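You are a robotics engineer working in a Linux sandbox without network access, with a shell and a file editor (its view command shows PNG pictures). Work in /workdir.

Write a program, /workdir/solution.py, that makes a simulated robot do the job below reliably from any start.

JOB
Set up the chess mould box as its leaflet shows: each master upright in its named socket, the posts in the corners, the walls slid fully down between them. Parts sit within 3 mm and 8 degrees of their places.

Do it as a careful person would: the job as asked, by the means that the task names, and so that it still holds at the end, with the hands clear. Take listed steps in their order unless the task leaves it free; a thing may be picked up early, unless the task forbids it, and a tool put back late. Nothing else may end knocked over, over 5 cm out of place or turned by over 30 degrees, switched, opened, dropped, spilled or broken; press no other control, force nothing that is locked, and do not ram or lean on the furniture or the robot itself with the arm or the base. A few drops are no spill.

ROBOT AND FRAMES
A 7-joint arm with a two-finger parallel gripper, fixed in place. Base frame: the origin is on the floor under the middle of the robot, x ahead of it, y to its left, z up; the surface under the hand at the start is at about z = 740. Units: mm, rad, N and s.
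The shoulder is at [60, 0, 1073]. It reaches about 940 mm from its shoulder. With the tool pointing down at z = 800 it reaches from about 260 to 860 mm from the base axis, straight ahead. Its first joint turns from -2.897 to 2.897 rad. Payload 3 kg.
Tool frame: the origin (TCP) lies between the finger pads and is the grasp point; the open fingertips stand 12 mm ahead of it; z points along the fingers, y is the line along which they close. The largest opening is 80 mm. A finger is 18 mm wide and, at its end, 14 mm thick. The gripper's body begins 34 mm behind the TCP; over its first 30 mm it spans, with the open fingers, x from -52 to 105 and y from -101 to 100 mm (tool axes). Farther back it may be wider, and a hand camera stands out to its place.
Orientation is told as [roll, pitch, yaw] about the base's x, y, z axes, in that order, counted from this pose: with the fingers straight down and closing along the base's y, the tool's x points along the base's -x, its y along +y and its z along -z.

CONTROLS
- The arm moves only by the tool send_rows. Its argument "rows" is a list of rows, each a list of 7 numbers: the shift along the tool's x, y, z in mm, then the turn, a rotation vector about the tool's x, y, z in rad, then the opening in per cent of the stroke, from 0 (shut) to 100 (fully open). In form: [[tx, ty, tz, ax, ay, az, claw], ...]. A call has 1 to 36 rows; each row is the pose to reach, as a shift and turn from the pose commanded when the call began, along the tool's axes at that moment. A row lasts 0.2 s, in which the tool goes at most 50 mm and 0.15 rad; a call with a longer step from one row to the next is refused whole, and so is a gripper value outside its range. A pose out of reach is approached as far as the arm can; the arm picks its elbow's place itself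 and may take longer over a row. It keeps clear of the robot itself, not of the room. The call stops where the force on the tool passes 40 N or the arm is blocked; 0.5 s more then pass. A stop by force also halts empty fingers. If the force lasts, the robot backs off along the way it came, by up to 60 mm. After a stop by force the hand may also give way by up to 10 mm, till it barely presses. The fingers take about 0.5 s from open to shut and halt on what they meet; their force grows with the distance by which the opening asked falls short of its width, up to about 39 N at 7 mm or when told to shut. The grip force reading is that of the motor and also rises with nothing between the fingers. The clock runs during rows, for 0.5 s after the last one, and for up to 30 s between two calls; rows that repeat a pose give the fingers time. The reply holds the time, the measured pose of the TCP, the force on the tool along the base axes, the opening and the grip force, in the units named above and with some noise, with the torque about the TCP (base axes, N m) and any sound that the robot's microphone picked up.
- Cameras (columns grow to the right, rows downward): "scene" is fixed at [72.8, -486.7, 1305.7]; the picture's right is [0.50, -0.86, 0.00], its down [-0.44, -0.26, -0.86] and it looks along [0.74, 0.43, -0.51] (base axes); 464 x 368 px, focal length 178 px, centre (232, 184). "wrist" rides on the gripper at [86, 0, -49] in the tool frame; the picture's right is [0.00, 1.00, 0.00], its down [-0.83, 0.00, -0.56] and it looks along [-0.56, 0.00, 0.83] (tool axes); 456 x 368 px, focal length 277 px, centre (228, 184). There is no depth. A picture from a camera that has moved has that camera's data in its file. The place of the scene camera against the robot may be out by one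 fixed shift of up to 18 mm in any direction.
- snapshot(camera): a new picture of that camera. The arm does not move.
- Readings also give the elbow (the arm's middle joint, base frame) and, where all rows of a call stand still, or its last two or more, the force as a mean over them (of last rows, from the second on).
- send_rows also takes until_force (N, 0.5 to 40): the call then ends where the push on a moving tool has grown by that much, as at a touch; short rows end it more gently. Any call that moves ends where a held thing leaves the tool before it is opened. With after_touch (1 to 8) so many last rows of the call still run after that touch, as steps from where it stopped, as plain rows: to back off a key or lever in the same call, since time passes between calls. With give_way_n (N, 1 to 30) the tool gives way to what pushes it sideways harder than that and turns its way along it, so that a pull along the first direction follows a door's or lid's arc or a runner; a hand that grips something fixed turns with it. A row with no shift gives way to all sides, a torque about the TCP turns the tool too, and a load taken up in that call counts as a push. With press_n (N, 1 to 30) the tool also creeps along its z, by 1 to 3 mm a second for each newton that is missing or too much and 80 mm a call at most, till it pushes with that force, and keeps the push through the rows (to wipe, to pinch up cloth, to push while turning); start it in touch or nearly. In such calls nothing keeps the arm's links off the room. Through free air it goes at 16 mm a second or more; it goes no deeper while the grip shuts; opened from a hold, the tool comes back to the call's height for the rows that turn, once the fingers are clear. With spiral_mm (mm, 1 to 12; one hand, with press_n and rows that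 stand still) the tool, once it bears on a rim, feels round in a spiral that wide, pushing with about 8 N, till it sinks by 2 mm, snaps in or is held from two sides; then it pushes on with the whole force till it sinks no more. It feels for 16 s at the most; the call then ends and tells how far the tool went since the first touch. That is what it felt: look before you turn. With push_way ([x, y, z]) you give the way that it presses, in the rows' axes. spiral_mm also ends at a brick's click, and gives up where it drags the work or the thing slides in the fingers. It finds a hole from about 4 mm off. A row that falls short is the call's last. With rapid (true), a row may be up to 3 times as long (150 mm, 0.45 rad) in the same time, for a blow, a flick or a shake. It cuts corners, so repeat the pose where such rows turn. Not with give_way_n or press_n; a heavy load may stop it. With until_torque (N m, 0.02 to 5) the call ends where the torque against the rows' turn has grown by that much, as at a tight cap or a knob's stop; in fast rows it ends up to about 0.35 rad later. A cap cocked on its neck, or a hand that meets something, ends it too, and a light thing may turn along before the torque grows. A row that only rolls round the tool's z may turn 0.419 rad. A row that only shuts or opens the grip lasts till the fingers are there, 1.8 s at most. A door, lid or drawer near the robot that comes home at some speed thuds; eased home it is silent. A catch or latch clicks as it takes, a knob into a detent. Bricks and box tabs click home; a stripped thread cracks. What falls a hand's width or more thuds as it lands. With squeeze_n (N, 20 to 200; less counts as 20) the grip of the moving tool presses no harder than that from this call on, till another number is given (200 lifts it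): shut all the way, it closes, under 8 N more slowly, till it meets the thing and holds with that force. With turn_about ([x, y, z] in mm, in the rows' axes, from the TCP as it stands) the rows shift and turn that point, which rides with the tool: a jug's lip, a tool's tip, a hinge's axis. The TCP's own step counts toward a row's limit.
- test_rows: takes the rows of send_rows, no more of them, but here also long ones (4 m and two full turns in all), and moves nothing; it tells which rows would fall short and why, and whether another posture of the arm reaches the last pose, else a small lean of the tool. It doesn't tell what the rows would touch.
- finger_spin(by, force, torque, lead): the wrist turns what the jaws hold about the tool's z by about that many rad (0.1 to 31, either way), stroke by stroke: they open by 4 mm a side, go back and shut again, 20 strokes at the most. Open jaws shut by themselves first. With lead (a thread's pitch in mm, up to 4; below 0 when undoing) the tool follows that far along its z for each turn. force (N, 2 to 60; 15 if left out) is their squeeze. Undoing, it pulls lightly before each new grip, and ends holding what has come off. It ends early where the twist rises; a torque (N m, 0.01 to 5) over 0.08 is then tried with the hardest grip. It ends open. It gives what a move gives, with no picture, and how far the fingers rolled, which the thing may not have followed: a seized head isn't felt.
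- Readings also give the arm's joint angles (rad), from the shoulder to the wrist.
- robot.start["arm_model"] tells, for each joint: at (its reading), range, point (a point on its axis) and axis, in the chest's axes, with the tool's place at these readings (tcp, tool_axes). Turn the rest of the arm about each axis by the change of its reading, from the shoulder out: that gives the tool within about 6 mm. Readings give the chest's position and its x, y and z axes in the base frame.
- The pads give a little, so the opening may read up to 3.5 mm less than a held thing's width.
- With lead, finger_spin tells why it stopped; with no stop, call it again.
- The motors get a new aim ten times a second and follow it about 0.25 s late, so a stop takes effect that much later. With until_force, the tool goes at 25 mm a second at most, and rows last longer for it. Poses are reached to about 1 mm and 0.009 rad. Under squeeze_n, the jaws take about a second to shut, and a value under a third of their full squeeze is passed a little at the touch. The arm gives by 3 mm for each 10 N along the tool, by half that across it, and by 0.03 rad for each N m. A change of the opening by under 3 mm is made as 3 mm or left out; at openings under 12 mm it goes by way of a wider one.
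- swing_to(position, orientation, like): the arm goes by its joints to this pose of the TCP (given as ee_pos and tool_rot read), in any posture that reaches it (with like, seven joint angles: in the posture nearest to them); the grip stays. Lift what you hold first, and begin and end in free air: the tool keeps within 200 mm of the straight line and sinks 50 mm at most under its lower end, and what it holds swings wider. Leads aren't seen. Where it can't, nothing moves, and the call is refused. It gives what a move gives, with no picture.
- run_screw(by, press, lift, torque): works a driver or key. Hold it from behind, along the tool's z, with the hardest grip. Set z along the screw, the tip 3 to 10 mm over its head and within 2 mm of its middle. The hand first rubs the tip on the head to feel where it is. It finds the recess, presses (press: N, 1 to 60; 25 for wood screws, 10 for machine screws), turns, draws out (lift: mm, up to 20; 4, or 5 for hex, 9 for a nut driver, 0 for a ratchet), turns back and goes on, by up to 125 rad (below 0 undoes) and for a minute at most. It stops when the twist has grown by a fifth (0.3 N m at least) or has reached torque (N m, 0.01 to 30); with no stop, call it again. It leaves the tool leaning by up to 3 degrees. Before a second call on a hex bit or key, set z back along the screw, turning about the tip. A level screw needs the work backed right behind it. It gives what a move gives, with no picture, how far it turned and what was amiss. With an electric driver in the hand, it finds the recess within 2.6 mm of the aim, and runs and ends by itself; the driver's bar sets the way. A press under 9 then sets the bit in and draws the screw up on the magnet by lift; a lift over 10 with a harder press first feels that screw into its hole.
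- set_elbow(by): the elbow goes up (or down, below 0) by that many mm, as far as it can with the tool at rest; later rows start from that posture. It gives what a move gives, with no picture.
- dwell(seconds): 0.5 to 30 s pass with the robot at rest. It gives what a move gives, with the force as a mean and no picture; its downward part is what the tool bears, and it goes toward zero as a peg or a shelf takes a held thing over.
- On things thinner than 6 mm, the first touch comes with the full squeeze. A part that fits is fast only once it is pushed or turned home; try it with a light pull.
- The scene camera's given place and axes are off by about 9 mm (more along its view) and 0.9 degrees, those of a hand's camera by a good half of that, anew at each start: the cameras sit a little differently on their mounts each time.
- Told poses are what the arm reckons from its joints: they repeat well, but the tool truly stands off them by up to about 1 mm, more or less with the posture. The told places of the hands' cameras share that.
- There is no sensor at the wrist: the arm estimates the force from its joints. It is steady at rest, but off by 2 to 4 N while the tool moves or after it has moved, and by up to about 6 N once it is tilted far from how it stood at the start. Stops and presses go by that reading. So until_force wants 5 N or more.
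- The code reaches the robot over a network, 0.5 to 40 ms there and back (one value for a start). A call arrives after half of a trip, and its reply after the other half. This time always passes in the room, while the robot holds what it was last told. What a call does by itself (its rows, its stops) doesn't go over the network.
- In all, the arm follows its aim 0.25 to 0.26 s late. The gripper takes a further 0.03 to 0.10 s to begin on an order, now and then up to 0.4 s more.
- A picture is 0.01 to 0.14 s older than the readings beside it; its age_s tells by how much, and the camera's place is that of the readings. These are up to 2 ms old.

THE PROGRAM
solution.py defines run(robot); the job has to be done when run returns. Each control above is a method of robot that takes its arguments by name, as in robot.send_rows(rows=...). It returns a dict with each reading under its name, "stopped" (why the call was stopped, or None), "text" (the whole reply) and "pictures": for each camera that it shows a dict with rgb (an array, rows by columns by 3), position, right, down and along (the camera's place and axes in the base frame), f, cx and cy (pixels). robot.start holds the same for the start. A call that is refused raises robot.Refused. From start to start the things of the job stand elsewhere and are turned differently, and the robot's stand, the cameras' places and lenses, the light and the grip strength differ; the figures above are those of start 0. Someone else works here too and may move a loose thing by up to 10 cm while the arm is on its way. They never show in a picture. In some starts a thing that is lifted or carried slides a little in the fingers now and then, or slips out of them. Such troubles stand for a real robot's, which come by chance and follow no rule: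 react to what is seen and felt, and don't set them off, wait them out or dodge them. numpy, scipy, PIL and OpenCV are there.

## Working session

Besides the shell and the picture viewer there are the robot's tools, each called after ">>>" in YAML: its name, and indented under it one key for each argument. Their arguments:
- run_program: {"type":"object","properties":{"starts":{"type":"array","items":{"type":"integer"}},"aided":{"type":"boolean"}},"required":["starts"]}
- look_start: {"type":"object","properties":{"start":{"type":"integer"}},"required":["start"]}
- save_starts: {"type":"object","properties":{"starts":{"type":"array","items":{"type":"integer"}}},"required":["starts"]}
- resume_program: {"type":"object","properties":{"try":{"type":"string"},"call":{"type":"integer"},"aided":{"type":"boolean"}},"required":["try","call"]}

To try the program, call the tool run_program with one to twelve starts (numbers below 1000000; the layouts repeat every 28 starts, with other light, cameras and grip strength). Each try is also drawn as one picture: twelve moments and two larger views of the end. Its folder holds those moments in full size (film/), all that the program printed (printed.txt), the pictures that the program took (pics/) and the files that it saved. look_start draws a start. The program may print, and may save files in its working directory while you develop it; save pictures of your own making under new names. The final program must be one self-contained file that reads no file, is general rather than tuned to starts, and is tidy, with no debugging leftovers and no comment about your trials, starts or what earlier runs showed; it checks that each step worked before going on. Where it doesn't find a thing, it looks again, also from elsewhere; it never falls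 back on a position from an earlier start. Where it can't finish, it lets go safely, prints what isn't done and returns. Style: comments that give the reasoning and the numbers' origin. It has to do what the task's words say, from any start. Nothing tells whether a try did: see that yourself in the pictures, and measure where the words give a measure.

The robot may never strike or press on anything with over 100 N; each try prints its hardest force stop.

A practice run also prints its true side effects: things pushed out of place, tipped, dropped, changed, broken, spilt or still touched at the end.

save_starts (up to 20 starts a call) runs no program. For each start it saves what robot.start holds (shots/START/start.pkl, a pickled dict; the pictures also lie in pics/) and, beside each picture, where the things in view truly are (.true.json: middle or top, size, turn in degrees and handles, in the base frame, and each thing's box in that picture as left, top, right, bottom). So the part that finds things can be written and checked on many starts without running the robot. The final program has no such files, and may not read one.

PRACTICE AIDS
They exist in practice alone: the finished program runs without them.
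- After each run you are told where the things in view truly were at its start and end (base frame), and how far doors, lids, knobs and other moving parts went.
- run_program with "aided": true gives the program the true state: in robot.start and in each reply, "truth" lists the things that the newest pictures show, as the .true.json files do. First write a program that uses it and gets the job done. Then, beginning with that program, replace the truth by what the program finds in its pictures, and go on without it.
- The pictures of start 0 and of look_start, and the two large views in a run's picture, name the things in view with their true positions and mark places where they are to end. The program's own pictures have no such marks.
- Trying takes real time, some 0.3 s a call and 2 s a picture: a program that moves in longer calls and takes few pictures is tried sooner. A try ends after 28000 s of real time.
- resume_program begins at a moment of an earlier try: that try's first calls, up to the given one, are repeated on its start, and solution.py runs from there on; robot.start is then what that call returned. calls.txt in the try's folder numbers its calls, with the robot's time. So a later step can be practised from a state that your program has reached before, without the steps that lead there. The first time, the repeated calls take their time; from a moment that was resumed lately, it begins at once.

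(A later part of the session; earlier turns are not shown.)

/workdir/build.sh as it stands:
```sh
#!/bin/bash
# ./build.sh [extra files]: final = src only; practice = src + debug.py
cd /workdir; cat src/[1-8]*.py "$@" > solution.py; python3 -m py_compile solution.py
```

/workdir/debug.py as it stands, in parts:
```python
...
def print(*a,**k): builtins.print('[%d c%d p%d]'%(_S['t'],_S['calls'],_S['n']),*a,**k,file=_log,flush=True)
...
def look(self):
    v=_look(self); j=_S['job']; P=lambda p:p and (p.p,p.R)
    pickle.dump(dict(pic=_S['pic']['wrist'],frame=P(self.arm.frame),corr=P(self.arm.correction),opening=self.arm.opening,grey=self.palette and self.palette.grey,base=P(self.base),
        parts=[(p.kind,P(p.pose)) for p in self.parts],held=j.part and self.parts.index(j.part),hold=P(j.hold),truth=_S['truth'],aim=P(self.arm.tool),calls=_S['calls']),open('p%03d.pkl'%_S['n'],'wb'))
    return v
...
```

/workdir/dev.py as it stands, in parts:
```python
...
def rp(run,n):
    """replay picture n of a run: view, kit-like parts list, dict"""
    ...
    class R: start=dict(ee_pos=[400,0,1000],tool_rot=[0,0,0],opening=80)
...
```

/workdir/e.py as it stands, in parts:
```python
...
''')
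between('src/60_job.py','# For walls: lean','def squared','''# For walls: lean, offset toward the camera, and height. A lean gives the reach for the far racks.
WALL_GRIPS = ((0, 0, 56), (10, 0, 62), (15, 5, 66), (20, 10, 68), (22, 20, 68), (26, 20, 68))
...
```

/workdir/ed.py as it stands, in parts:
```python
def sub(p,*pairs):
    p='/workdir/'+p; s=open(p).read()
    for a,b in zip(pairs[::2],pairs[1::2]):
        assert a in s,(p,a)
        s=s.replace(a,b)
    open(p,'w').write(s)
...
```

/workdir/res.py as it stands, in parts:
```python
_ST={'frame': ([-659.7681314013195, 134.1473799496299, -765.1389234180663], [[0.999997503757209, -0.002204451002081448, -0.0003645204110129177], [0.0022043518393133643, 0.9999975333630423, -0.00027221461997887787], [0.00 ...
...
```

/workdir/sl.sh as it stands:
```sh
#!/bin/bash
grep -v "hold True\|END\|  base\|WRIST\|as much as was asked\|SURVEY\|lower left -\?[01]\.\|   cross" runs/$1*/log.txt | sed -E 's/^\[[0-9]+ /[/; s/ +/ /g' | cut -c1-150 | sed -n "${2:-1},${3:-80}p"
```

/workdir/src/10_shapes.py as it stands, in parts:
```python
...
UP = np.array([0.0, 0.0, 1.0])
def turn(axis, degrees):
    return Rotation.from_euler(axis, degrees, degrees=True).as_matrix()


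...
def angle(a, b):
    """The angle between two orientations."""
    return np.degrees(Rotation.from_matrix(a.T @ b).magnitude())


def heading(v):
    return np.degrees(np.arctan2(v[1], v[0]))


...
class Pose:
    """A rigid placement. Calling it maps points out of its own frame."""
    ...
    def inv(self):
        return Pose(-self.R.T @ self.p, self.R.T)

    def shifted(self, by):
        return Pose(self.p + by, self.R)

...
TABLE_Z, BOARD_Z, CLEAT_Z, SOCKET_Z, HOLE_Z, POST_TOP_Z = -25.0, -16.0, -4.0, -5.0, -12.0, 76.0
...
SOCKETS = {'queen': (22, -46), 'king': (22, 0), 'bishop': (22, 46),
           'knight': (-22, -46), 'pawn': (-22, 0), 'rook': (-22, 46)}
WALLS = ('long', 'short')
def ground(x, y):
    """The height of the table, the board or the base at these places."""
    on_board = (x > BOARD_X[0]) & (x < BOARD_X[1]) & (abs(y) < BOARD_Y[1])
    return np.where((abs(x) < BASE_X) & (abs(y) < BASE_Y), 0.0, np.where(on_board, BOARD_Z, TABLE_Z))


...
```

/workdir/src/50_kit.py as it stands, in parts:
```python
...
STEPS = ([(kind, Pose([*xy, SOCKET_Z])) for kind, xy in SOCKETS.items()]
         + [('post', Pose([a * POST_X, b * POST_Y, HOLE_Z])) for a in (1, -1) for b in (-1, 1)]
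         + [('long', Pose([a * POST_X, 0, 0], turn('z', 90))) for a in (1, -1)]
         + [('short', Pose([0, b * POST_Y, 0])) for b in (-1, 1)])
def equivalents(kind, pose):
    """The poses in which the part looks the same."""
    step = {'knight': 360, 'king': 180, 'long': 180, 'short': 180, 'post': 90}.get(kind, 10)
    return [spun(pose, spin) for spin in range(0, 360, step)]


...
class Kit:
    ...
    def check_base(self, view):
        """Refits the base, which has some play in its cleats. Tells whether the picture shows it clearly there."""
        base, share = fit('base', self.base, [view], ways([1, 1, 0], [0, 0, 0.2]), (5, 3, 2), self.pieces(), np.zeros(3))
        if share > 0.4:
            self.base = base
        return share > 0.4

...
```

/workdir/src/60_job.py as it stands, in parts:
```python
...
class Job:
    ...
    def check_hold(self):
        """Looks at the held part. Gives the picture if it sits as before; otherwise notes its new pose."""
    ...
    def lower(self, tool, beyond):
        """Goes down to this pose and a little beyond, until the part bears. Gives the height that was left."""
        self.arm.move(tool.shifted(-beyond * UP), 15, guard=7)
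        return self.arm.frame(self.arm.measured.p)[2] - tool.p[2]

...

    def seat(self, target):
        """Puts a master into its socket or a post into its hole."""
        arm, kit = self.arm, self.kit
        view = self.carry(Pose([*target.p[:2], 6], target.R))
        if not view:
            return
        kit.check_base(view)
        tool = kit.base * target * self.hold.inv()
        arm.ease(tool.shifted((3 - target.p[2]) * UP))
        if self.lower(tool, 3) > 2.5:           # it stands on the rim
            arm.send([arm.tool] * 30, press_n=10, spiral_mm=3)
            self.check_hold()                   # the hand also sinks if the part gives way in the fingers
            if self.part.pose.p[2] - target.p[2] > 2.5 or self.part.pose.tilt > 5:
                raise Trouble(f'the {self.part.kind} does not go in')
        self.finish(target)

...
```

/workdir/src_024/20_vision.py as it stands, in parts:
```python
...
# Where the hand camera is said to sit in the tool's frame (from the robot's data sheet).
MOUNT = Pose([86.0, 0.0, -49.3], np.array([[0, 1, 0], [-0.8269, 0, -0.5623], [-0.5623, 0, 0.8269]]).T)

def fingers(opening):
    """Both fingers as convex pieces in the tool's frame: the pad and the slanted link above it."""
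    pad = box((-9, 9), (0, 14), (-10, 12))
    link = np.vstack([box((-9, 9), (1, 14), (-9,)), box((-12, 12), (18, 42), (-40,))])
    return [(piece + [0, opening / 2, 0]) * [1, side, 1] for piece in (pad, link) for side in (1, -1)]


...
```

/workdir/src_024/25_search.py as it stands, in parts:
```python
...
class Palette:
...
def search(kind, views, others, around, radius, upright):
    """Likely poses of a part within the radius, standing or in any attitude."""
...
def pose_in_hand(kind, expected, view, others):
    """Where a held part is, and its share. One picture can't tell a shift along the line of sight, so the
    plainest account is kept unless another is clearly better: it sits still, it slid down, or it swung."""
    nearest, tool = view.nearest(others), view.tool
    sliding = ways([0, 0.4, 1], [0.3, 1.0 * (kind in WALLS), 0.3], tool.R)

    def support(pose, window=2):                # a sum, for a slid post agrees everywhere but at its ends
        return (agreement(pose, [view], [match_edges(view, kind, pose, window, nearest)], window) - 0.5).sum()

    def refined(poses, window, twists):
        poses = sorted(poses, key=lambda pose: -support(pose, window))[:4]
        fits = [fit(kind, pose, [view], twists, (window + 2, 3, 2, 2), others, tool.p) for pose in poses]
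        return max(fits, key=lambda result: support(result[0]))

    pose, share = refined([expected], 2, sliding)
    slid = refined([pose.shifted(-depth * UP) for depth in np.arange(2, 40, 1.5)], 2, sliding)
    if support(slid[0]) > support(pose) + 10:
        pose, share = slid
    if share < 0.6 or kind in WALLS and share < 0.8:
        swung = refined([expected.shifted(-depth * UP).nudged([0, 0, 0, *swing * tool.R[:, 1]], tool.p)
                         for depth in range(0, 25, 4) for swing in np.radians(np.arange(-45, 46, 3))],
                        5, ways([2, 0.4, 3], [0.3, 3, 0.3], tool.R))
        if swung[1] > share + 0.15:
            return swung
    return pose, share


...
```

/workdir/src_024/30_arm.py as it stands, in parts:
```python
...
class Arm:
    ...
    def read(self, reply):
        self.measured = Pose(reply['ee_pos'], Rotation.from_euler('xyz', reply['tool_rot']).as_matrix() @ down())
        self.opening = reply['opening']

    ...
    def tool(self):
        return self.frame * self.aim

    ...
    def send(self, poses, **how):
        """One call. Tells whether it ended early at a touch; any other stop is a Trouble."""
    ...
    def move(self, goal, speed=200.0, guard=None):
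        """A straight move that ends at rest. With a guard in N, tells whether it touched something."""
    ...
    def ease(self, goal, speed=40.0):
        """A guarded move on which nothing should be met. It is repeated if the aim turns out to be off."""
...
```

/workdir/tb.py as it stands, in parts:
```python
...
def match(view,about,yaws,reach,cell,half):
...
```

```bash
cd /workdir; ls runs/028_start101 | grep -v pkl; for s in 100 102 103 104 105 106 107 108 109; do echo "== $s"; ./sl.sh 028_start$s 1 200 | grep -v "PICK\|gripped\|DONE True\|seek\|calibrated\|real " | cut -c1-130; done
```

```text
calls.txt
film
film.png
log.txt
pics
printed.txt
solution.py
== 100
[c186 p72] the rook has moved in the fingers
[c186 p72] hold False q0.58 d[-3.9 0.7 4.2] at [-23. 46. 7.] (true-est [ 1.5 -0.9 -1.8] y-73 t0)
[c193 p74] lower left 2.3
[c224 p85] lower left 10.6
[c253 p95] lower left 11.2
[c320 p120] lower left 11.3
[c544 p205] the mould box is set up
== 102
[c51 p23] lower left 5.0
[c125 p48] SETDOWN [-75. 291. -16.] y-0.8 t0.0
[c125 p48] spot [-72. 296. -16.] y-0.0 t0.4 tool yaw 90 tilt 1
[c147 p56] SETDOWN [-71.6 294.4 -16. ] y0.4 t0.4
[c147 p56] spot [-72. 284. -16.] y0.2 t0.7 tool yaw -90 tilt 1
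[c167 p63] SETDOWN [-71.5 283.2 -16. ] y0.6 t0.7
[c167 p63] spot [-72. 284. -16.] y0.5 t1.1 tool yaw -90 tilt 1
[c229 p86] the pawn has moved in the fingers
[c229 p86] hold False q0.51 d[ 0. 0.5 -0.4] at [-11. 1. -3.] (true-est [-5. 0.1 6. ] y-178 t1)
[c229 p86] SETDOWN [-11.4 0.7 -2.6] y-50.7 t12.7
[c229 p86] spot [-156. -4. -25.] y-50.0 t0.9 tool yaw 1 tilt 12
[c240 p90] lower left -4.3
[c269 p100] lower left 5.2
[c270 p100] stop: stopped in row 30: it sank and bears again, or is held from two sides; the [1.3, 0.6, 1.1] 14.2
[c356 p130] lower left 12.9
[c357 p130] stop: stopped in row 25: it sank and bears again, or is held from two sides; the [-0.6, -1.4, 1.7] 19.9
[c386 p140] lower left 13.3
[c387 p140] stop: stopped in row 22: it sank and bears again, or is held from two sides; the [-0.2, 1.8, 2.1] 19.9
[c428 p156] lower left 13.3
[c429 p156] stop: stopped in row 13: it sank and bears again, or is held from two sides; the [-2.4, 0.8, 1.8] 19.9
[c456 p166] lower left 12.8
[c458 p167] the post does not go in; putting the post down
[c459 p168] SETDOWN [-49.8 88.4 -0.2] y177.9 t0.8
[c459 p168] spot [-48. 140. -16.] y178.0 t0.4 tool yaw -2 tilt 12
[c488 p178] lower left 12.9
[c489 p178] stop: stopped in row 20: it sank and bears again, or is held from two sides; the [-1.1, 2.3, 1.8] 19.9
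[c619 p228] lower left 2.0
[c714 p264] the mould box is set up
== 103
[c83 p34] lower left 3.9
[c85 p35] the king has moved in the fingers
[c85 p35] hold False q0.80 d[-0.4 -1.1 2.1] at [13. -1. 2.] (true-est [ 0.4 -0.2 -0.6] y-176 t26)
[c85 p35] the king does not go in; putting the king down
[c86 p36] SETDOWN [13.2 -1.4 1.7] y-177.6 t23.6
[c86 p36] spot [ 24. 152. -16.] y-157.3 t0.7 tool yaw 24 tilt 23
[c222 p88] lower left 4.6
[c224 p89] the pawn has moved in the fingers
[c224 p89] hold False q0.63 d[ 0.1 0.3 -0.6] at [-21. 0. -48.] (true-est [-0.6 -0.9 43.7] y-172 t1)
[c276 p108] lower left 11.2
[c277 p108] stop: stopped in row 15: it sank and bears again, or is held from two sides; the [2.4, -2.1, 0.7] 20.0
[c308 p120] lower left 11.1
[c309 p120] stop: stopped in row 13: it sank and bears again, or is held from two sides; the [1.3, -1.7, 1.7] 20.0
[c550 p211] the short has moved in the fingers
[c550 p211] hold False q0.94 d[0.3 0. 2.3] at [ 0. -215. -10.] (true-est [-0.8 -0. 1.8] y0 t0)
[c550 p211] SETDOWN [ 0.5 -215.5 -10. ] y0.3 t0.7
[c550 p211] spot [ -72. -232. -16.] y60.1 t0.7 tool yaw 60 tilt 1
[c625 p241] the mould box is set up
== 104
[c180 p69] lower left 3.3
[c181 p69] stop: stopped in row 30: it sank and bears again, or is held from two sides; the [-0.2, 0.3, 0.1] 14.4
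[c182 p70] the pawn has moved in the fingers
[c182 p70] hold False q0.73 d[0.1 0.5 2.2] at [-20. -1. -27.] (true-est [ 2.1 -0.1 22.2] y-77 t1)
[c327 p121] DRAG pawn [-19.3 -0.9 -5. ] y-160.4 t0.0
[c571 p211] the mould box is set up
== 105
[c51 p23] lower left 4.1
[c53 p24] the queen has moved in the fingers
[c53 p24] hold False q0.79 d[1.8 0.3 2.7] at [ 18. -46. -0.] (true-est [ 1.3 1.9 -0.4] y-33 t8)
[c53 p24] the queen does not go in; putting the queen down
[c54 p25] SETDOWN [ 18.1 -46. -0.2] y52.3 t4.5
[c54 p25] spot [ -84. -148. -16.] y52.1 t0.7 tool yaw 7 tilt 4
[c143 p57] DONE False king q0.91 d[-0. -0.5 0. ] (true-est [-0.4 1.9 -0.3] y173 t0)
[c184 p72] lower left 3.8
[c185 p72] stop: stopped in row 30: it sank and bears again, or is held from two sides; the [0.2, 0.3, 0.2] 16.8
[c245 p95] lower left 4.3
[c247 p96] the pawn has moved in the fingers
[c247 p96] hold False q0.39 d[-0.9 -0. 2.8] at [-22. 1. -29.] (true-est [ 0. 0.7 29. ] y152 t7)
[c272 p104] lower left 4.3
[c273 p104] stop: stopped in row 30: it sank and bears again, or is held from two sides; the [0.3, 1.3, -0.4] 20.4
[c274 p105] the rook has moved in the fingers
[c274 p105] hold False q0.52 d[-0.1 0. 2.3] at [-22. 46. -41.] (true-est [-0.6 0.9 36.3] y171 t0)
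[c333 p125] lower left 12.1
[c334 p125] stop: stopped in row 30: it sank and bears again, or is held from two sides; the [1.9, 0.8, -2.0] 20.0
[c621 p236] the mould box is set up
== 106
[c50 p23] lower left 4.9
[c52 p24] the queen has moved in the fingers
[c52 p24] hold False q0.81 d[-6. 0. 2.4] at [ 18. -46. 0.] (true-est [ 2.2 -0.4 -0.8] y-28 t10)
[c52 p24] the queen does not go in; putting the queen down
[c53 p25] SETDOWN [ 18.4 -45.6 0.2] y41.4 t6.2
[c53 p25] spot [ -84. -148. -16.] y41.2 t0.7 tool yaw 1 tilt 7
[c129 p50] lower left 4.2
[c587 p218] the mould box is set up
== 107
[c83 p33] lower left 4.3
[c150 p59] lower left 4.4
[c151 p59] stop: stopped in row 30: it sank and bears again, or is held from two sides; the [-0.5, 0.6, -0.5] 9.9
[c160 p63] the pawn is not between the fingers; looking again
[c276 p102] something was in the way; putting the post down
[c277 p103] the post has moved in the fingers
[c277 p103] hold False q0.74 d[-0. 3.2 0.2] at [ 66. 121. -9.] (true-est [ 1.6 0.1 -5.8] y179 t4)
[c277 p103] SETDOWN [ 65.8 120.5 -9.3] y90.4 t3.6
[c277 p103] spot [ 48. 140. -16.] y90.4 t0.7 tool yaw 0 tilt 4
[c283 p105] the post has moved in the fingers
[c283 p105] hold False q0.84 d[-0. 0.2 1.3] at [ 45. 144. -14.] (true-est [ 1.3 -0.3 -0.7] y179 t3)
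[c283 p105] SETDOWN [ 45.2 144.2 -14.4] y90.5 t2.8
[c283 p105] spot [ 48. 140. -16.] y90.5 t1.0 tool yaw 0 tilt 3
[c626 p233] the mould box is set up
== 108
[c207 p80] the post has moved in the fingers
[c207 p80] hold False q0.89 d[-0. -0. 0.] at [ 85. 150. -9.] (true-est [ 0.2 0.3 -0.4] y0 t0)
[c257 p98] lower left 10.3
[c258 p98] stop: stopped in row 30: it sank and bears again, or is held from two sides; the [-0.2, -1.0, 0.8] 20.1
[c320 p122] something was in the way; putting the post down
[c321 p123] the post has moved in the fingers
[c321 p123] hold False q0.47 d[ 3.8 0.6 -0.8] at [ 14. 102. 19.] (true-est [-15.6 5.7 -19.7] y179 t9)
[c321 p123] SETDOWN [ 14.3 101.7 18.7] y179.7 t46.2
[c321 p123] spot [-36. 140. -16.] y179.9 t0.9 tool yaw 0 tilt 46
[c323 p123] something was in the way; putting the post down
[c324 p124] SETDOWN [ 15.1 104.6 19.3] y179.1 t46.4
[c324 p124] spot [-36. 140. -16.] y179.9 t0.9 tool yaw 0 tilt 46
[c326 p124] something was in the way; putting the post down
[c327 p125] SETDOWN [ 16.1 105.4 19.8] y178.9 t46.5
[c327 p125] spot [-36. 140. -16.] y179.9 t0.9 tool yaw -0 tilt 46
[c329 p125] something was in the way; looking again
[c348 p132] the post has moved in the fingers
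[c348 p132] hold False q0.82 d[-0. 0. -0.] at [-34. 114. -8.] (true-est [ 0.9 0.3 -1. ] y179 t0)
[c348 p132] SETDOWN [-34. 113.9 -7.5] y-176.9 t0.6
[c348 p132] spot [-36. 140. -16.] y-176.9 t0.7 tool yaw 3 tilt 1
[c548 p206] the short is not between the fingers; looking again
[c579 p220] the short has moved in the fingers
[c579 p220] hold False q0.56 d[ 0.3 0.3 -1.4] at [-152. 26. -22.] (true-est [-11. 0.3 2.6] y0 t6)
[c579 p220] SETDOWN [-152.3 25.7 -22.1] y0.1 t2.5
[c579 p220] spot [-204. 20. -25.] y0.3 t0.9 tool yaw -0 tilt 3
[c591 p225] the short is not between the fingers; looking again
[c620 p237] the short has moved in the fingers
[c620 p237] hold False q0.88 d[-1.8 0.4 1. ] at [-18. 132. -17.] (true-est [-0.3 0.2 2.3] y0 t0)
[c620 p237] SETDOWN [-17.6 132. -16.8] y-0.2 t0.7
[c620 p237] spot [-12. 152. -16.] y20.0 t0.9 tool yaw 20 tilt 1
[c665 p253] the mould box is set up
== 109
[c113 p45] lower left 4.4
[c189 p72] lower left 4.8
[c191 p73] the rook has moved in the fingers
[c191 p73] hold False q0.81 d[-6.1 -0. 2.7] at [-21. 47. -3.] (true-est [ 2.3 -0.1 -0.8] y-109 t4)
[c253 p94] the post is not between the fingers; looking again
[c267 p100] the post is not between the fingers; looking again
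[c560 p212] the mould box is set up
```

```bash
cd /workdir && ./sl.sh 028_start101 1 200 | grep -v "seek.* post" | sed -n '1,50p'
```

```text
[c15 p8] calibrated True [ 658.8 -185. 765.5] y-0.0 t0.1 [ -3.8 -0.3 -15.5]
[c25 p13] seek queen [ -1.9 170.5 -16. ] y89.3 t0.0 (true-est [ 1. 0.5 -0.4] y-90 t0)
[c25 p13] seek bishop [ 0.1 224.4 -16. ] y75.6 t0.0 (true-est [ 0.9 0.6 -0.9] y-75 t0)
[c25 p13] seek rook [-74.9 224.4 -16. ] y156.3 t0.0 (true-est [ 1. 0.6 -0.7] y-156 t0)
[c25 p13] seek knight [-75. 289.6 -16. ] y0.6 t0.0 (true-est [ 1. 0.3 -0.4] y0 t0)
[c25 p13] seek king [ -0. 289.7 -16. ] y-164.0 t0.0 (true-est [ 1. 0.3 -1.1] y164 t0)
[c31 p16] seek pawn [-74.7 159.7 -16. ] y132.8 t0.0 (true-est [ 0.9 0.2 -1.1] y-132 t0)
[c31 p16] PICK queen [ -1.9 170.5 -16. ] y89.3 t0.0
[c37 p18] gripped 19.1 yaw -0 tilt 0 q0.75 d[0.1 0.1 0. ] (true-est [ 0.8 0.1 -0.4] y-88 t0)
[c54 p24] DONE True queen q0.89 d[ 1. -0.1 -0. ] (true-est [ 1.3 0. -0.6] y-88 t0)
[c54 p24] PICK king [ -0.1 289.7 -16. ] y2.0 t0.0
[c60 p26] gripped 19.9 yaw 0 tilt 0 q0.84 d[-0.1 0.2 0. ] (true-est [ 1.1 0.1 -1.1] y-1 t0)
[c88 p37] DONE True king q0.91 d[0.1 0.2 0. ] (true-est [ 0.8 -0.3 -1.3] y-1 t0)
[c88 p37] PICK bishop [ 0.1 224.4 -16. ] y75.6 t0.0
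[c94 p39] gripped 16.7 yaw 0 tilt 0 q0.79 d[0.1 0.1 0. ] (true-est [ 0.9 0.1 -0.9] y-78 t0)
[c113 p45] DONE True bishop q0.85 d[ 0.4 0.5 -0. ] (true-est [ 1.7 0.4 -1. ] y-83 t0)
[c113 p45] PICK knight [-75. 289.6 -16. ] y0.7 t0.0
[c119 p47] gripped 10.0 yaw -89 tilt 0 q0.85 d[-0.2 -0.1 -0. ] (true-est [ 1.1 0.4 -0.4] y0 t0)
[c119 p47] SETDOWN [-75.1 289.5 -16. ] y0.5 t0.0
[c119 p47] spot [-72. 284. -16.] y0.6 t0.4 tool yaw -89 tilt 1
[c125 p49] lower left 2.0
[c135 p53] PICK knight [-71.6 283.1 -16. ] y0.7 t0.4
[c141 p55] gripped 10.0 yaw -90 tilt 0 q0.86 d[ 0.1 -1. 0. ] (true-est [ 0.7 1.2 -0.4] y0 t0)
[c141 p55] SETDOWN [-71.7 282.7 -16. ] y0.8 t0.4
[c141 p55] spot [-72. 284. -16.] y0.3 t0.7 tool yaw -90 tilt 1
[c154 p60] PICK knight [-71.8 283.5 -16. ] y3.2 t0.7
[c160 p62] gripped 10.0 yaw -87 tilt 1 q0.84 d[ 0. -1. 0.] (true-est [ 0.8 1. -0.4] y0 t0)
[c160 p62] SETDOWN [-71.8 283. -16. ] y0.6 t0.7
[c160 p62] spot [-72. 284. -16.] y3.0 t1.1 tool yaw -87 tilt 1
[c173 p67] PICK knight [-71.2 283.3 -16. ] y3.0 t1.1
[c179 p69] gripped 10.0 yaw -87 tilt 1 q0.84 d[ 0.2 -0.8 0. ] (true-est [ 1.4 1.3 -0.4] y0 t0)
[c179 p69] SETDOWN [-71.3 282.6 -16. ] y3.3 t1.1
[c179 p69] spot [-72. 284. -16.] y3.5 t1.6 tool yaw -87 tilt 2
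[c192 p74] PICK knight [-71.5 283.7 -16. ] y3.4 t1.6
[c198 p76] gripped 10.0 yaw -86 tilt 2 q0.82 d[ 0.3 -0.7 0. ] (true-est [ 0.4 0.6 -0.4] y0 t0)
[c198 p76] SETDOWN [-71.4 283.4 -16. ] y4.3 t1.6
[c198 p76] spot [-72. 284. -16.] y4.0 t2.4 tool yaw -86 tilt 3
[c211 p81] PICK knight [-71.6 284. -16. ] y4.1 t2.4
[c217 p83] gripped 10.0 yaw -86 tilt 2 q0.85 d[ 0.2 -0.5 0. ] (true-est [ 0.7 0.3 -0.4] y0 t0)
[c217 p83] SETDOWN [-71.7 283.7 -16. ] y4.8 t2.4
[c217 p83] spot [-72. 284. -16.] y4.5 t3.4 tool yaw -86 tilt 4
[c230 p88] PICK knight [-72.3 284. -16. ] y4.4 t3.4
[c236 p90] gripped 10.0 yaw -84 tilt 3 q0.85 d[-0.1 -1. 0. ] (true-est [ 1.3 0.4 -0.4] y-1 t0)
[c236 p90] SETDOWN [-72.3 283.6 -16. ] y5.4 t3.4
[c236 p90] spot [-72. 284. -16.] y5.6 t4.8 tool yaw -84 tilt 6
[c249 p95] PICK knight [-71.7 284.4 -16. ] y6.8 t4.8
[c255 p97] gripped 10.0 yaw -84 tilt 5 q0.88 d[ 0.3 -0.2 0. ] (true-est [ 0.7 0.4 -0.3] y0 t0)
[c255 p97] SETDOWN [-71.7 284.5 -16. ] y6.8 t4.8
[c255 p97] spot [-72. 284. -16.] y6.2 t4.8 tool yaw -84 tilt 7
[c258 p98] lower left 2.0
```

```bash
cd /workdir; cat > ta.py <<'E'
from dev import *
import re
for s in range(100,110):
    L=open(f'runs/028_start{s}/log.txt').read().split('\n')
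    for i,l in enumerate(L):
        m=re.match(r'\[\d+ c(\d+) p(\d+)\]\s+lower left (\S+)',l)
        if not m: continue
        n=int(m[2]); left=float(m[3]); v,parts,d=rp(f'028_start{s}',n)
        if d['held'] is None: continue
        k=parts[d['held']][0]
        if k in WALLS or left<2.5: continue
        v2,parts2,d2=rp(f'028_start{s}',n+1); hold=Pose(*d['hold']); base=Pose(*d2['base']); f=v2.tool*hold
        g=min((base*g for kk,g in STEPS if kk==k),key=lambda g:np.linalg.norm(g.p-f.p))
        st=[x for x in L[i+1:i+3] if 'stop' in x]
        print(s,k,left,'foot-goal',f.p-g.p,'basefit',Pose(*d2['base']).p-Pose(*d['base']).p,'yaw%.0f t%.0f'%(heading(v2.tool.R[:,1])-90,180-v2.tool.tilt),st[0].split('row')[1][:40] if st else '')
E
python3 ta.py; grep -h "lower left" runs/028_start*/log.txt | wc -l
```

```text
100 post 10.6 foot-goal [ 0.93 -0.76 -1.88] basefit [0.27 0.26 0.  ] yaw-1 t0 
100 post 11.2 foot-goal [ 0.45 -0.99 -1.13] basefit [ 0.2  -0.45  0.  ] yaw1 t1 
100 post 11.3 foot-goal [-0.34  0.04 -1.41] basefit [-0.46 -0.73  0.  ] yaw0 t1 
102 queen 5.0 foot-goal [ 2.02 -1.01 -0.05] basefit [0.07 0.08 0.  ] yaw-3 t1 
102 pawn 5.2 foot-goal [-0.04  0.95 -0.18] basefit [-0.21  0.15  0.  ] yaw-4 t2  30: it sank and bears again, or is held
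102 post 12.9 foot-goal [ 0.42  0.67 -0.52] basefit [-0.09 -0.19  0.  ] yaw0 t1  25: it sank and bears again, or is held
102 post 13.3 foot-goal [-0.01 -0.57  0.01] basefit [ 0.34 -0.13  0.  ] yaw0 t1  22: it sank and bears again, or is held
102 post 13.3 foot-goal [ 0.55 -0.35  0.52] basefit [-0.02  0.22  0.  ] yaw-0 t1  13: it sank and bears again, or is held
102 post 12.8 foot-goal [ 6.32  6.47 11.74] basefit [0.49 0.   0.  ] yaw-2 t12 
102 post 12.9 foot-goal [ 0.21 -0.48 -0.47] basefit [-0.29  0.2   0.  ] yaw-0 t1  20: it sank and bears again, or is held
103 king 3.9 foot-goal [9.65 0.97 1.16] basefit [-0.18  0.1   0.  ] yaw4 t0 
103 pawn 4.6 foot-goal [ 1.84 -0.65 -1.66] basefit [-0.38  0.72  0.  ] yaw-1 t1 
103 post 11.2 foot-goal [ 0.05  0.28 -0.75] basefit [0.03 0.15 0.  ] yaw1 t1  15: it sank and bears again, or is held
103 post 11.1 foot-goal [-0.34 -0.12 -0.32] basefit [-0.11 -0.38  0.  ] yaw0 t1  13: it sank and bears again, or is held
104 pawn 3.3 foot-goal [ 2.26 -1.13 -0.3 ] basefit [-0.46 -0.28  0.  ] yaw5 t1  30: it sank and bears again, or is held
105 queen 4.1 foot-goal [2.22 0.1  1.54] basefit [-0.71  0.5   0.  ] yaw7 t1 
105 bishop 3.8 foot-goal [ 4.39  1.08 -3.06] basefit [-0.47  0.36  0.  ] yaw-34 t1  30: it sank and bears again, or is held
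105 pawn 4.3 foot-goal [ 0.49 -0.36 -0.73] basefit [-1.01  0.29  0.  ] yaw-2 t1 
105 rook 4.3 foot-goal [ 1.77 -0.68 -2.1 ] basefit [-0.79  0.17  0.  ] yaw1 t1  30: it sank and bears again, or is held
105 post 12.1 foot-goal [ 2.86  1.32 -0.04] basefit [0.29 0.6  0.  ] yaw1 t1  30: it sank and bears again, or is held
106 queen 4.9 foot-goal [2.87 0.74 2.32] basefit [-0.08 -0.26  0.  ] yaw1 t1 
106 king 4.2 foot-goal [ 2.84  0.04 -1.52] basefit [ 0.02 -0.15  0.  ] yaw-0 t1 
107 king 4.3 foot-goal [ 2.14 -1.8  -0.84] basefit [-0.15 -0.4   0.  ] yaw1 t1 
107 knight 4.4 foot-goal [-0.74 -0.05 -0.22] basefit [0.06 0.34 0.  ] yaw-89 t1  30: it sank and bears again, or is held
108 post 10.3 foot-goal [ 1.3  -1.17 -0.56] basefit [-0.03 -0.09  0.  ] yaw1 t1  30: it sank and bears again, or is held
109 bishop 4.4 foot-goal [ 1.58  0.61 -1.66] basefit [0.   0.57 0.  ] yaw-36 t1 
109 rook 4.8 foot-goal [ 5.97  0.92 -1.11] basefit [-0.27 -0.09  0.  ] yaw-1 t1 
162
```

```bash
cd /workdir && cat > ta.py <<'E'
import re,numpy as np,collections,sys,glob
np.set_printoptions(suppress=True,precision=2,linewidth=170)
D=collections.defaultdict(list)
V=lambda s:np.array(s.split(),float)
for f in sorted(glob.glob(f'runs/{sys.argv[1]}_start*/log.txt')):
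    rim=0
    for l in open(f):
        m=re.search(r'PICK (\w+)',l)
        if m: k=m[1]; rim=0
        m=re.search(r'lower left (\S+)',l)
        if m: left=float(m[1])
        m=re.search(r'gripped \S+ yaw (\S+).* d\[(.*?)\] +\(true-est \[(.*?)\]',l)
        if m: g=V(m[2]); gt=V(m[3])
        m=re.search(r'DONE \w+ (\w+) q\S+ d\[(.*?)\] +\(true-est \[(.*?)\]',l)
        if m: D[m[1]].append([left>2.5,*V(m[2])[:2],*g[:2],*gt[:2],*V(m[3])[:2]])
for k,v in D.items():
    v=np.array(v); print(k,len(v),'rim %.2f'%v[:,0].mean(),'done d',v[:,1:3].mean(0),v[:,1:3].std(0),'close-hover',v[:,3:5].mean(0),'grip true-est',v[:,5:7].mean(0),v[:,5:7].std(0),'done true-est',v[:,7:9].mean(0))
E
python3 ta.py 028; grep -B12 -A8 "DRAG pawn" runs/028_start104/log.txt | cut -c1-150;  grep -A7 "c18[0-3] " runs/028_start104/log.txt | tail -8| cut -c1-150; grep -B3 -A3 "DONE False" runs/028_start105/log.txt | cut -c1-150
```

```text
queen 10 rim 0.10 done d [ 0.5  -0.12] [0.37 0.44] close-hover [-0.25 -0.01] grip true-est [0.24 0.16] [0.91 0.57] done true-est [ 0.4  -0.12]
king 12 rim 0.17 done d [ 0.1  -0.02] [0.15 0.2 ] close-hover [-0.07  0.01] grip true-est [0.09 0.27] [0.73 0.5 ] done true-est [0.12 0.2 ]
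bishop 11 rim 0.18 done d [0.83 0.06] [0.46 0.5 ] close-hover [-0.15  0.18] grip true-est [-0.13  0.12] [0.63 0.41] done true-est [-0.18  0.25]
knight 9 rim 0.11 done d [0.47 0.34] [0.39 0.63] close-hover [-0.02  0.16] grip true-est [0.02 0.36] [0.44 0.46] done true-est [-0.08 -0.22]
pawn 9 rim 0.44 done d [1.53 0.14] [0.67 0.66] close-hover [-0.47  0.13] grip true-est [-0.21  0.18] [0.58 0.48] done true-est [-0.67 -0.12]
rook 9 rim 0.22 done d [0.82 0.19] [0.61 0.41] close-hover [-0.19  0.12] grip true-est [-0.18  0.24] [0.71 0.51] done true-est [ 0.03 -0.13]
post 36 rim 0.31 done d [ 0.42 -0.12] [0.39 0.37] close-hover [-0.25  0.05] grip true-est [0.15 0.  ] [0.6  0.72] done true-est [-0.31  0.17]
long 18 rim 0.00 done d [0.22 0.  ] [0.29 0.  ] close-hover [-0.15 -0.22] grip true-est [-0.24  0.19] [1.03 0.66] done true-est [0.1  0.38]
short 18 rim 0.00 done d [-0.04 -0.19] [0.06 0.4 ] close-hover [-0.08  0.24] grip true-est [ 0.07 -0.14] [1.07 0.97] done true-est [0.29 0.14]
[467 c307 p114]    gripped 20.0 yaw 0 tilt 0 q0.89 d[-0.5 -0.4 -0. ]  (true-est [ 0.3  0.6 -0.2] y91 t0)
[468 c309 p115]    hold True q0.82 d[ 0.  -0.   0.9] at [ 85. 315. -10.]  (true-est [ 0.3  0.3 -0.2] y89 t0)
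[473 c312 p116]    hold True q0.83 d[0.  0.  0.6] at [ 55. 266. -10.]  (true-est [ 0.  -0.   0.5] y89 t0)
[476 c314 p117]    hold True q0.82 d[ 0.  -0.   0.8] at [ 27. 220. -10.]  (true-est [ 0.1  0.4 -0.4] y89 t0)
[479 c316 p118]    hold True q0.82 d[ 0.  -0.   0.5] at [ -0. 174. -10.]  (true-est [-0.1  0.6 -0. ] y89 t0)
[484 c319 p119]    hold True q0.81 d[-0.  -0.   0.6] at [-28. 128.   2.]  (true-est [ 0.  -0.1 -0.6] y90 t0)
[488 c322 p120]    hold True q0.83 d[0.  0.  0.6] at [-57.  82.   7.]  (true-est [0.1 0.1 0. ] y90 t0)
[488 c322 p120]    base q0.94 d[ 0.2 -0.3  0. ] [ 0.1 -0.9  0. ] y-0.0 t0.0
[492 c324 p120]       stop: stopped in row 9: the force on the tool changed by as much as was asked; th [0.3, 0.0, 1.6] 20.0
[492 c324 p120]    lower left -0.2
[495 c327 p121]    base q0.85 d[-0.4  0.1  0. ] [-0.3 -0.8  0. ] y-0.0 t0.0
[495 c327 p121]    DONE True post q0.94 d[-0.  -0.1  0. ]  (true-est [ 0.4  0.1 -0.3] y90 t0)
[495 c327 p121] DRAG pawn [-19.3  -0.9  -5. ] y-160.4 t0.0
[530 c330 p121]       stop: stopped in row 5: the force on the tool changed by as much as was asked; th [-0.6, 0.3, 1.1] 0.0
[534 c333 p121]       stop: stopped in row 3: the force on the tool changed by as much as was asked; th [0.4, 0.3, 1.7] 0.0
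[544 c338 p122]    base q0.83 d[0.2 0.  0. ] [-0.1 -0.8  0. ] y0.0 t0.0
[544 c338 p122] SURVEY [-45.  14.  -5.]
[553 c344 p125]    seek pawn [-21.   -0.7  -5. ] y-78.4 t0.0  (true-est [ 0.6 -0.2 -1. ] y-158 t0)
[553 c344 p125] PICK long [   0.3 -270.7  -16. ] y-0.1 t0.7
[563 c351 p128]    gripped 4.8 yaw 0 tilt 0 q0.94 d[ 0.2 -0.2 -0. ]  (true-est [-0.4  0.5 -0.5] y0 t0)
[566 c353 p129]    hold True q0.94 d[ 0.2 -0.2 -0. ] at [   1. -271.    2.]  (true-est [-0.1 -0.4 -0.8] y0 t0)
[288 c182 p70]    hold False q0.73 d[0.1 0.5 2.2] at [-20.  -1. -27.]  (true-est [ 2.1 -0.1 22.2] y-77 t1)
[292 c185 p71]    base q0.85 d[ 1.2 -0.2  0. ] [ 0.8 -0.3  0. ] y0.1 t0.0
[292 c185 p71]    DONE True pawn q0.86 d[ 3.1 -0.7 -0. ]  (true-est [-0.1 -0.  -1. ] y-75 t0)
[292 c185 p71] PICK rook [-75.1 224.7 -16. ] y-167.7 t0.0
[302 c191 p73]    gripped 20.4 yaw 0 tilt 0 q0.78 d[-0.1  0.2  0. ]  (true-est [ 0.   0.3 -0.5] y165 t0)
[303 c193 p74]    hold True q0.36 d[-0.   0.   0.5] at [-75. 225. -10.]  (true-est [0.  0.4 0.6] y165 t0)
[307 c196 p75]    hold True q0.44 d[-0.  -0.   0.8] at [-63. 179. -10.]  (true-est [ 0.2  0.7 -0.1] y165 t0)
[310 c198 p76]    hold True q0.43 d[0.  0.  0.8] at [-49. 135. -10.]  (true-est [-0.2  0.3  0.6] y165 t0)
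[220 c133 p53]    lower left -0.6
[224 c136 p54]    base q0.93 d[ 0.3 -0.7  0. ] [-0.3  0.   0. ] y-0.0 t0.0
[235 c143 p57]    cross [21.9 -0.  -5. ] y-6.1 t0.0  (true-est [-0.4  1.9 -0.3] y0 t0)
[235 c143 p57]    DONE False king q0.91 d[-0.  -0.5  0. ]  (true-est [-0.4  1.9 -0.3] y173 t0)
[235 c143 p57] PICK king [21.9 -0.  -5. ] y-6.1 t0.0
[244 c149 p59]    gripped 19.5 yaw -30 tilt 0 q0.85 d[-0.1  0.2  0. ]  (true-est [ 0.   1.4 -0.3] y0 t0)
[245 c151 p60]    hold True q0.48 d[0.1 0.1 1.9] at [21.  0.  6.]  (true-est [0.5 0.6 0.6] y-2 t1)
```

```bash
cd /workdir && python3 - <<'E'
from ed import *
J='src/60_job.py'
sub('src/20_vision.py',"MOUNT = Pose([86.0, 0.0, -49.3], np.array([[0, 1, 0], [-0.8269, 0, -0.5623], [-0.5623, 0, 0.8269]]).T)","MOUNT = Pose([86.0, 0.0, -49.3], turn('y', -34.216) @ turn('z', 90))")
sub('src/25_search.py',"""    pose, share = refined([expected], 2, sliding)
    slid = refined([pose.shifted(-depth * UP) for depth in np.arange(2, 40, 1.5)], 2, sliding)
""","""    pose, share = refined([expected], 2, sliding)
    floor = ground(*pose.p[:2]) or (SOCKET_Z if kind in SOCKETS else HOLE_Z)
    depths = np.arange(0.5, np.clip(pose.p[2] - floor + 2, 1, 40), 1.5)
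    slid = refined([pose.shifted(-depth * UP) for depth in depths], 2, sliding)
""","for depth in range(0, 25, 4) for swing","for depth in depths[:17:3] for swing")
sub(J,'''    def seat(self, target):''','''    def feel_in(self):
        """Rubs a foot that stands on its socket's rim round in a square spiral until it sinks. The push is kept to
        about 5 N, since more would swing the part in the fingers. The arm's aim moves in whole millimetres."""
        arm, rim = self.arm, self.arm.measured.p[2]
        place = np.array([0.0, 0.0, -2.0])
        start = arm.aim
        for leg in range(10):
            step = turn('z', 90 * leg)[:, 0] * (leg // 2 + 1)
            arm.send([arm.frame * start.shifted(place + share * step) for share in (0.3, 0.7, 1)], until_force=12)
            place += step
            if arm.measured.p[2] < rim - 1:
                return True
        return False

    def seat(self, target):''')
E
python3 -c "
from dev import *
print(MOUNT.R)"
cat > x2.py <<'E'

def _scenario(job):
    arm,kit=job.arm,job.kit; job.part=kit.parts[_ST['held']]; job.hold=Pose(*_ST['hold']); kind=job.part.kind; arm.claw=0
    goal=min((g for k,g in STEPS if k==kind),key=lambda g:np.linalg.norm(g.p-job.part.pose.p)); rng=np.random.default_rng(1)
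    target=min(equivalents(kind,goal),key=lambda t:angle(t.R,job.part.pose.R)); up=(kit.base*target*job.hold.inv()).shifted((6-target.p[2])*UP)
    for trial in range(14):
        arm.move(up,30); view=job.check_hold()
        if not view: view=job.check_hold()
        print('TILT %.1f'%job.part.pose.tilt, job.part.pose.p); kit.check_base(view or kit.look())
        off=turn('z',trial*101)[:,0]*rng.uniform(.7,1.6)
        tool=(kit.base*target*job.hold.inv()).shifted(off); up=tool.shifted((6-target.p[2])*UP-off)
        arm.ease(tool.shifted((3-target.p[2])*UP)); left=job.lower(tool,3); c=_S['calls']
        if left>2.5:
            ok=job.feel_in(); n=_S['calls']-c; f=_S['last']['contact_force']; here=arm.frame(arm.measured.p)
            left=job.lower(Pose([*here[:2],tool.p[2]],tool.R),3)
            print('TRIAL',off,ok,n,f,'moved',here-tool.p,'left %.1f'%left)
        else: print('TRIAL',off,'direct')
        arm.move(arm.tool.shifted(9*UP),30)
    raise arm.robot.Refused('end')
E
grep -B4 "lower left 4.9" runs/028_start106/log.txt | cut -c1-100;  grep -B4 "lower left 5.2" runs/028_start102/log.txt | cut -c1-100; python3 mkres.py 028_start106 23; ./build.sh debug.py res.py x2.py
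```

```text
[[ 0.   -0.83 -0.56]
 [ 1.    0.    0.  ]
 [ 0.   -0.56  0.83]]
[83 c46 p22]    hold True q0.25 d[-0.  -0.2 -0.2] at [17.  6.  6.]  (true-est [ 0.6 -0.2 -0.4] y-40 
[86 c48 p23]    hold True q0.29 d[ 0.  -0.2  0.9] at [ 22. -45.   6.]  (true-est [ 0.9 -0.2  0.5] y-
[86 c48 p23]    base q0.71 d[-0.1 -0.3  0. ] [-0.1 -0.3  0. ] y0.0 t0.0
[88 c50 p23]       stop: stopped in row 4: the force on the tool changed by as much as was asked; th
[88 c50 p23]    lower left 4.9
[430 c265 p99]    hold True q0.18 d[ 0.  -0.  -0.3] at [-68.  -4.   5.]  (true-est [-1.5  0.9 -1. ] 
[433 c267 p100]    hold True q0.53 d[ 1.7 -0.  -0.7] at [-20.  -1.   5.]  (true-est [-1.4  0.6 -0.9]
[433 c267 p100]    base q0.97 d[-0.2  0.1  0. ] [ 0.7 -0.5  0. ] y0.0 t0.0
[436 c269 p100]       stop: stopped in row 4: the force on the tool changed by as much as was asked;
[436 c269 p100]    lower left 5.2
calls 48 held 0 opening 19.1
```

>>> resume_program:
  try: "028_start106"
  call: 48
  aided: true

```text
start 106: the program ran to its end; ended at 271 s after 171 calls; force stops 0; side effects: none; picture: runs/029_start106/film.png
truly, at the start (base frame, mm): blue bishop master middle [438.0, 566.0, 775.0], turned -45.0 degrees; white king master middle [392.0, 612.0, 782.0], turned -45.0 degrees; red queen master middle [484.0, 520.0, 779.0], turned -45.0 degrees; green rook master middle [364.0, 520.0, 771.0], turned 22.0 degrees; grey pawn master middle [431.0, 467.0, 768.0], turned -45.0 degrees; yellow knight master middle [339.0, 559.0, 774.0], turned -45.0 degrees; slotted corner post middle [552.0, 573.0, 793.0], turned -45.0 degrees; slotted corner post middle [513.0, 612.0, 793.0], turned -45.0 degrees; slotted corner post middle [474.0, 651.0, 793.0], turned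 -45.0 degrees; slotted corner post middle [435.0, 689.0, 793.0], turned -45.0 degrees; long mould wall middle [827.0, 177.0, 788.0], turned 45.0 degrees; long mould wall middle [788.0, 216.0, 788.0], turned 45.0 degrees; short mould wall middle [750.0, 255.0, 788.0], turned 45.0 degrees; short mould wall middle [711.0, 293.0, 788.0], turned 45.0 degrees
truly, at the end (base frame, mm): blue bishop master middle [438.0, 566.0, 775.0], turned -45.0 degrees; white king master middle [392.0, 612.0, 782.0], turned -45.0 degrees; red queen master middle [648.0, 392.0, 793.0], turned -57.0 degrees; green rook master middle [364.0, 520.0, 771.0], turned 22.0 degrees; grey pawn master middle [431.0, 467.0, 768.0], turned -45.0 degrees; yellow knight master middle [339.0, 559.0, 774.0], turned -45.0 degrees; slotted corner post middle [552.0, 573.0, 793.0], turned -45.0 degrees; slotted corner post middle [513.0, 612.0, 793.0], turned -45.0 degrees; slotted corner post middle [474.0, 651.0, 793.0], turned -45.0 degrees; slotted corner post middle [435.0, 689.0, 793.0], turned -45.0 degrees; short mould wall middle [750.0, 255.0, 788.0], turned 45.0 degrees; short mould wall middle [711.0, 293.0, 788.0], turned 45.0 degrees; mould base middle [597.0, 406.0, 757.0], turned -45.0 degrees; chess mould parts board middle [615.0, 424.0, 750.0], turned -45.0 degrees; chess mould leaflet middle [804.0, 619.0, 873.0], turned -45.0 degrees
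```

```bash
cd /workdir && grep "TILT\|TRIAL\|rror\|moved\|giving" runs/029_start106/log.txt | cut -c1-150
```

```text
[87 c2 p1] TILT 0.4 [ 21.1 -46.2   5.5]
[90 c4 p1] TRIAL [1.2 0.  0. ] direct
[93 c7 p2] TILT 0.6 [ 21.1 -45.4   5.8]
[103 c16 p2] TRIAL [-0.3  1.5  0. ] True 6 [0.5, -2.7, 1.4] moved [ 2.  -1.5  2.9] left 2.9
[106 c19 p3] TILT 0.4 [ 21.4 -45.    5.5]
[121 c32 p3] TRIAL [-0.8 -0.3  0. ] False 10 [-0.2, -1.0, 4.3] moved [ 3.7 -0.4  4. ] left 4.0
[123 c35 p4] the queen has moved in the fingers
[123 c36 p5] TILT 3.4 [ 16.7 -44.4   7.3]
[126 c38 p5] TRIAL [ 0.8 -1.3  0. ] direct
[129 c41 p6] TILT 0.5 [ 21.8 -44.8   5.4]
[138 c49 p6] TRIAL [0.7 0.7 0. ] True 5 [0.2, 2.2, 0.9] moved [ 1.2 -1.5  4. ] left 3.5
[140 c52 p7] TILT 0.5 [ 21.9 -45.3   5.4]
[155 c65 p7] TRIAL [-0.9  0.6  0. ] True 10 [3.0, -2.4, 1.9] moved [ 4.6 -0.7  3.7] left 3.3
[158 c68 p8] the queen has moved in the fingers
[158 c69 p9] TILT 1.2 [ 21.2 -44.6   3.7]
[173 c82 p9] TRIAL [-0.6 -1.3 -0. ] True 10 [-0.3, -0.8, 2.3] moved [5.  0.5 0.8] left 2.5
[175 c85 p10] the queen has moved in the fingers
[175 c86 p11] TILT 6.7 [ 19.  -45.    6.2]
[183 c91 p11] TRIAL [ 1.  -0.2 -0. ] True 2 [0.6, 0.5, 0.6] moved [3.7 0.4 1.1] left 2.3
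[185 c94 p12] the queen has moved in the fingers
[185 c95 p13] TILT 3.8 [ 19.2 -45.6   7.5]
[188 c97 p13] TRIAL [0.  1.2 0. ] direct
[191 c100 p14] TILT 0.5 [ 21.5 -45.3   6.3]
[206 c113 p14] TRIAL [-0.7 -0.1  0. ] False 10 [0.0, -1.4, 6.7] moved [3.6 0.1 3.3] left 3.2
[208 c116 p15] TILT 0.5 [ 21.5 -45.4   5.8]
[224 c129 p15] TRIAL [ 0.5 -1.3  0. ] False 10 [0.0, -0.2, 3.2] moved [ 4.5 -0.1  2.7] left 3.5
[226 c132 p16] the queen has moved in the fingers
[226 c133 p17] TILT 8.7 [ 14.7 -45.2   7. ]
[229 c135 p17] TRIAL [1.  0.6 0. ] direct
[232 c138 p18] TILT 0.4 [ 21.7 -45.8   5.7]
[247 c151 p18] TRIAL [-0.7  0.7  0. ] True 10 [1.7, -3.1, 2.6] moved [ 4.6 -0.7  3.1] left 2.6
[249 c154 p19] TILT 0.4 [ 21.3 -45.8   5.5]
[264 c167 p19] TRIAL [-0.8 -1.1 -0. ] False 10 [-0.3, -0.6, 5.2] moved [ 3.6 -0.7  3.8] left 3.8
[266 c168 p19] giving up: end
```

```bash
cd /workdir && cat > x2.py <<'E'

def _scenario(job):
    arm,kit=job.arm,job.kit; job.part=kit.parts[_ST['held']]; job.hold=Pose(*_ST['hold']); kind=job.part.kind; arm.claw=0
    goal=min((g for k,g in STEPS if k==kind),key=lambda g:np.linalg.norm(g.p-job.part.pose.p)); rng=np.random.default_rng(1)
    target=min(equivalents(kind,goal),key=lambda t:angle(t.R,job.part.pose.R))
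    kit.check_base(kit.look()); tool=kit.base*target*job.hold.inv()
    for i in range(-2,3):
        row=[]
        for j in range(-2,3):
            off=arm.frame.R@[i,j,0]; t=tool.shifted(off)
            arm.ease(t.shifted((2-target.p[2])*UP)); v=kit.look(); e=(v.tool*job.hold).p-kit.base(target.p)
            arm.move(t.shifted(-3*UP),8,guard=6); left=arm.frame(arm.measured.p)[2]-t.p[2]
            row.append('(%4.1f %4.1f) %4.1f'%(e[0],e[1],left)); arm.move(t.shifted((2-target.p[2])*UP),30)
        job.check_hold(); print('MAP',' | '.join(row),'tilt %.1f'%job.part.pose.tilt)
    raise arm.robot.Refused('end')
E
./build.sh debug.py res.py x2.py
```

```text
(no output)
```

>>> resume_program:
  try: "028_start106"
  call: 48

```text
start 106: the program ran to its end; ended at 193 s after 109 calls; force stops 0; side effects: none; picture: runs/030_start106/film.png
truly, at the start (base frame, mm): blue bishop master middle [438.0, 566.0, 775.0], turned -45.0 degrees; white king master middle [392.0, 612.0, 782.0], turned -45.0 degrees; red queen master middle [484.0, 520.0, 779.0], turned -45.0 degrees; green rook master middle [364.0, 520.0, 771.0], turned 22.0 degrees; grey pawn master middle [431.0, 467.0, 768.0], turned -45.0 degrees; yellow knight master middle [339.0, 559.0, 774.0], turned -45.0 degrees; slotted corner post middle [552.0, 573.0, 793.0], turned -45.0 degrees; slotted corner post middle [513.0, 612.0, 793.0], turned -45.0 degrees; slotted corner post middle [474.0, 651.0, 793.0], turned -45.0 degrees; slotted corner post middle [435.0, 689.0, 793.0], turned -45.0 degrees; long mould wall middle [827.0, 177.0, 788.0], turned 45.0 degrees; long mould wall middle [788.0, 216.0, 788.0], turned 45.0 degrees; short mould wall middle [750.0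, 255.0, 788.0], turned 45.0 degrees; short mould wall middle [711.0, 293.0, 788.0], turned 45.0 degrees
truly, at the end (base frame, mm): blue bishop master middle [438.0, 566.0, 775.0], turned -45.0 degrees; white king master middle [392.0, 612.0, 782.0], turned -45.0 degrees; red queen master middle [649.0, 393.0, 793.0], turned -46.0 degrees; green rook master middle [364.0, 520.0, 771.0], turned 22.0 degrees; grey pawn master middle [431.0, 467.0, 768.0], turned -45.0 degrees; yellow knight master middle [339.0, 559.0, 774.0], turned -45.0 degrees; slotted corner post middle [552.0, 573.0, 793.0], turned -45.0 degrees; slotted corner post middle [513.0, 612.0, 793.0], turned -45.0 degrees; slotted corner post middle [474.0, 651.0, 793.0], turned -45.0 degrees; slotted corner post middle [435.0, 689.0, 793.0], turned -45.0 degrees; long mould wall middle [827.0, 177.0, 788.0], turned 45.0 degrees; long mould wall middle [788.0, 216.0, 788.0], turned 45.0 degrees; short mould wall middle [750.0, 255.0, 788.0], turned 45.0 degrees; short mould wall middle [711.0, 293.0, 788.0], turned 45.0 degrees; mould base middle [598.0, 407.0, 757.0], turned -45.0 degrees; chess mould parts board middle [615.0, 424.0, 750.0], turned -45.0 degrees
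```

```bash
cd /workdir && grep "MAP\|rror\|moved\|giving" runs/030_start106/log.txt | cut -c1-150;  python3 mkres.py 028_start102 100; ./build.sh debug.py res.py x2.py
```

```text
[105 c22 p7] MAP (-3.3  0.0)  5.4 | (-2.3  1.1)  5.5 | (-2.4  1.8)  5.2 | (-0.7  2.2)  5.1 | ( 0.1  2.7)  5.1 tilt 0.4
[125 c43 p13] MAP (-2.4 -0.1)  5.3 | (-2.2  1.0)  5.0 | (-0.8  1.6)  5.2 | ( 0.0  1.6)  5.0 | ( 0.5  3.3)  5.3 tilt 0.4
[144 c64 p19] the queen has moved in the fingers
[144 c64 p19] MAP (-1.8 -0.4)  5.0 | (-1.2  0.2)  4.6 | (-0.4  0.9)  4.6 | (-0.3  0.8)  4.7 | ( 0.7  2.6)  5.2 tilt 2.0
[165 c85 p25] the queen has moved in the fingers
[165 c85 p25] MAP (-4.6 -0.9)  4.9 | (-4.4 -1.0)  4.5 | (-3.0 -0.9)  4.2 | (-2.1  0.2)  4.3 | (-1.3  0.9)  4.2 tilt 5.6
[187 c106 p31] MAP (-6.4 -2.5)  4.6 | (-4.8 -1.9)  4.5 | (-4.9 -0.7)  4.4 | (-4.3 -0.6)  3.7 | (-2.7  0.8)  3.7 tilt 5.6
[187 c106 p31] giving up: end
calls 267 held 4 opening 14.2
```

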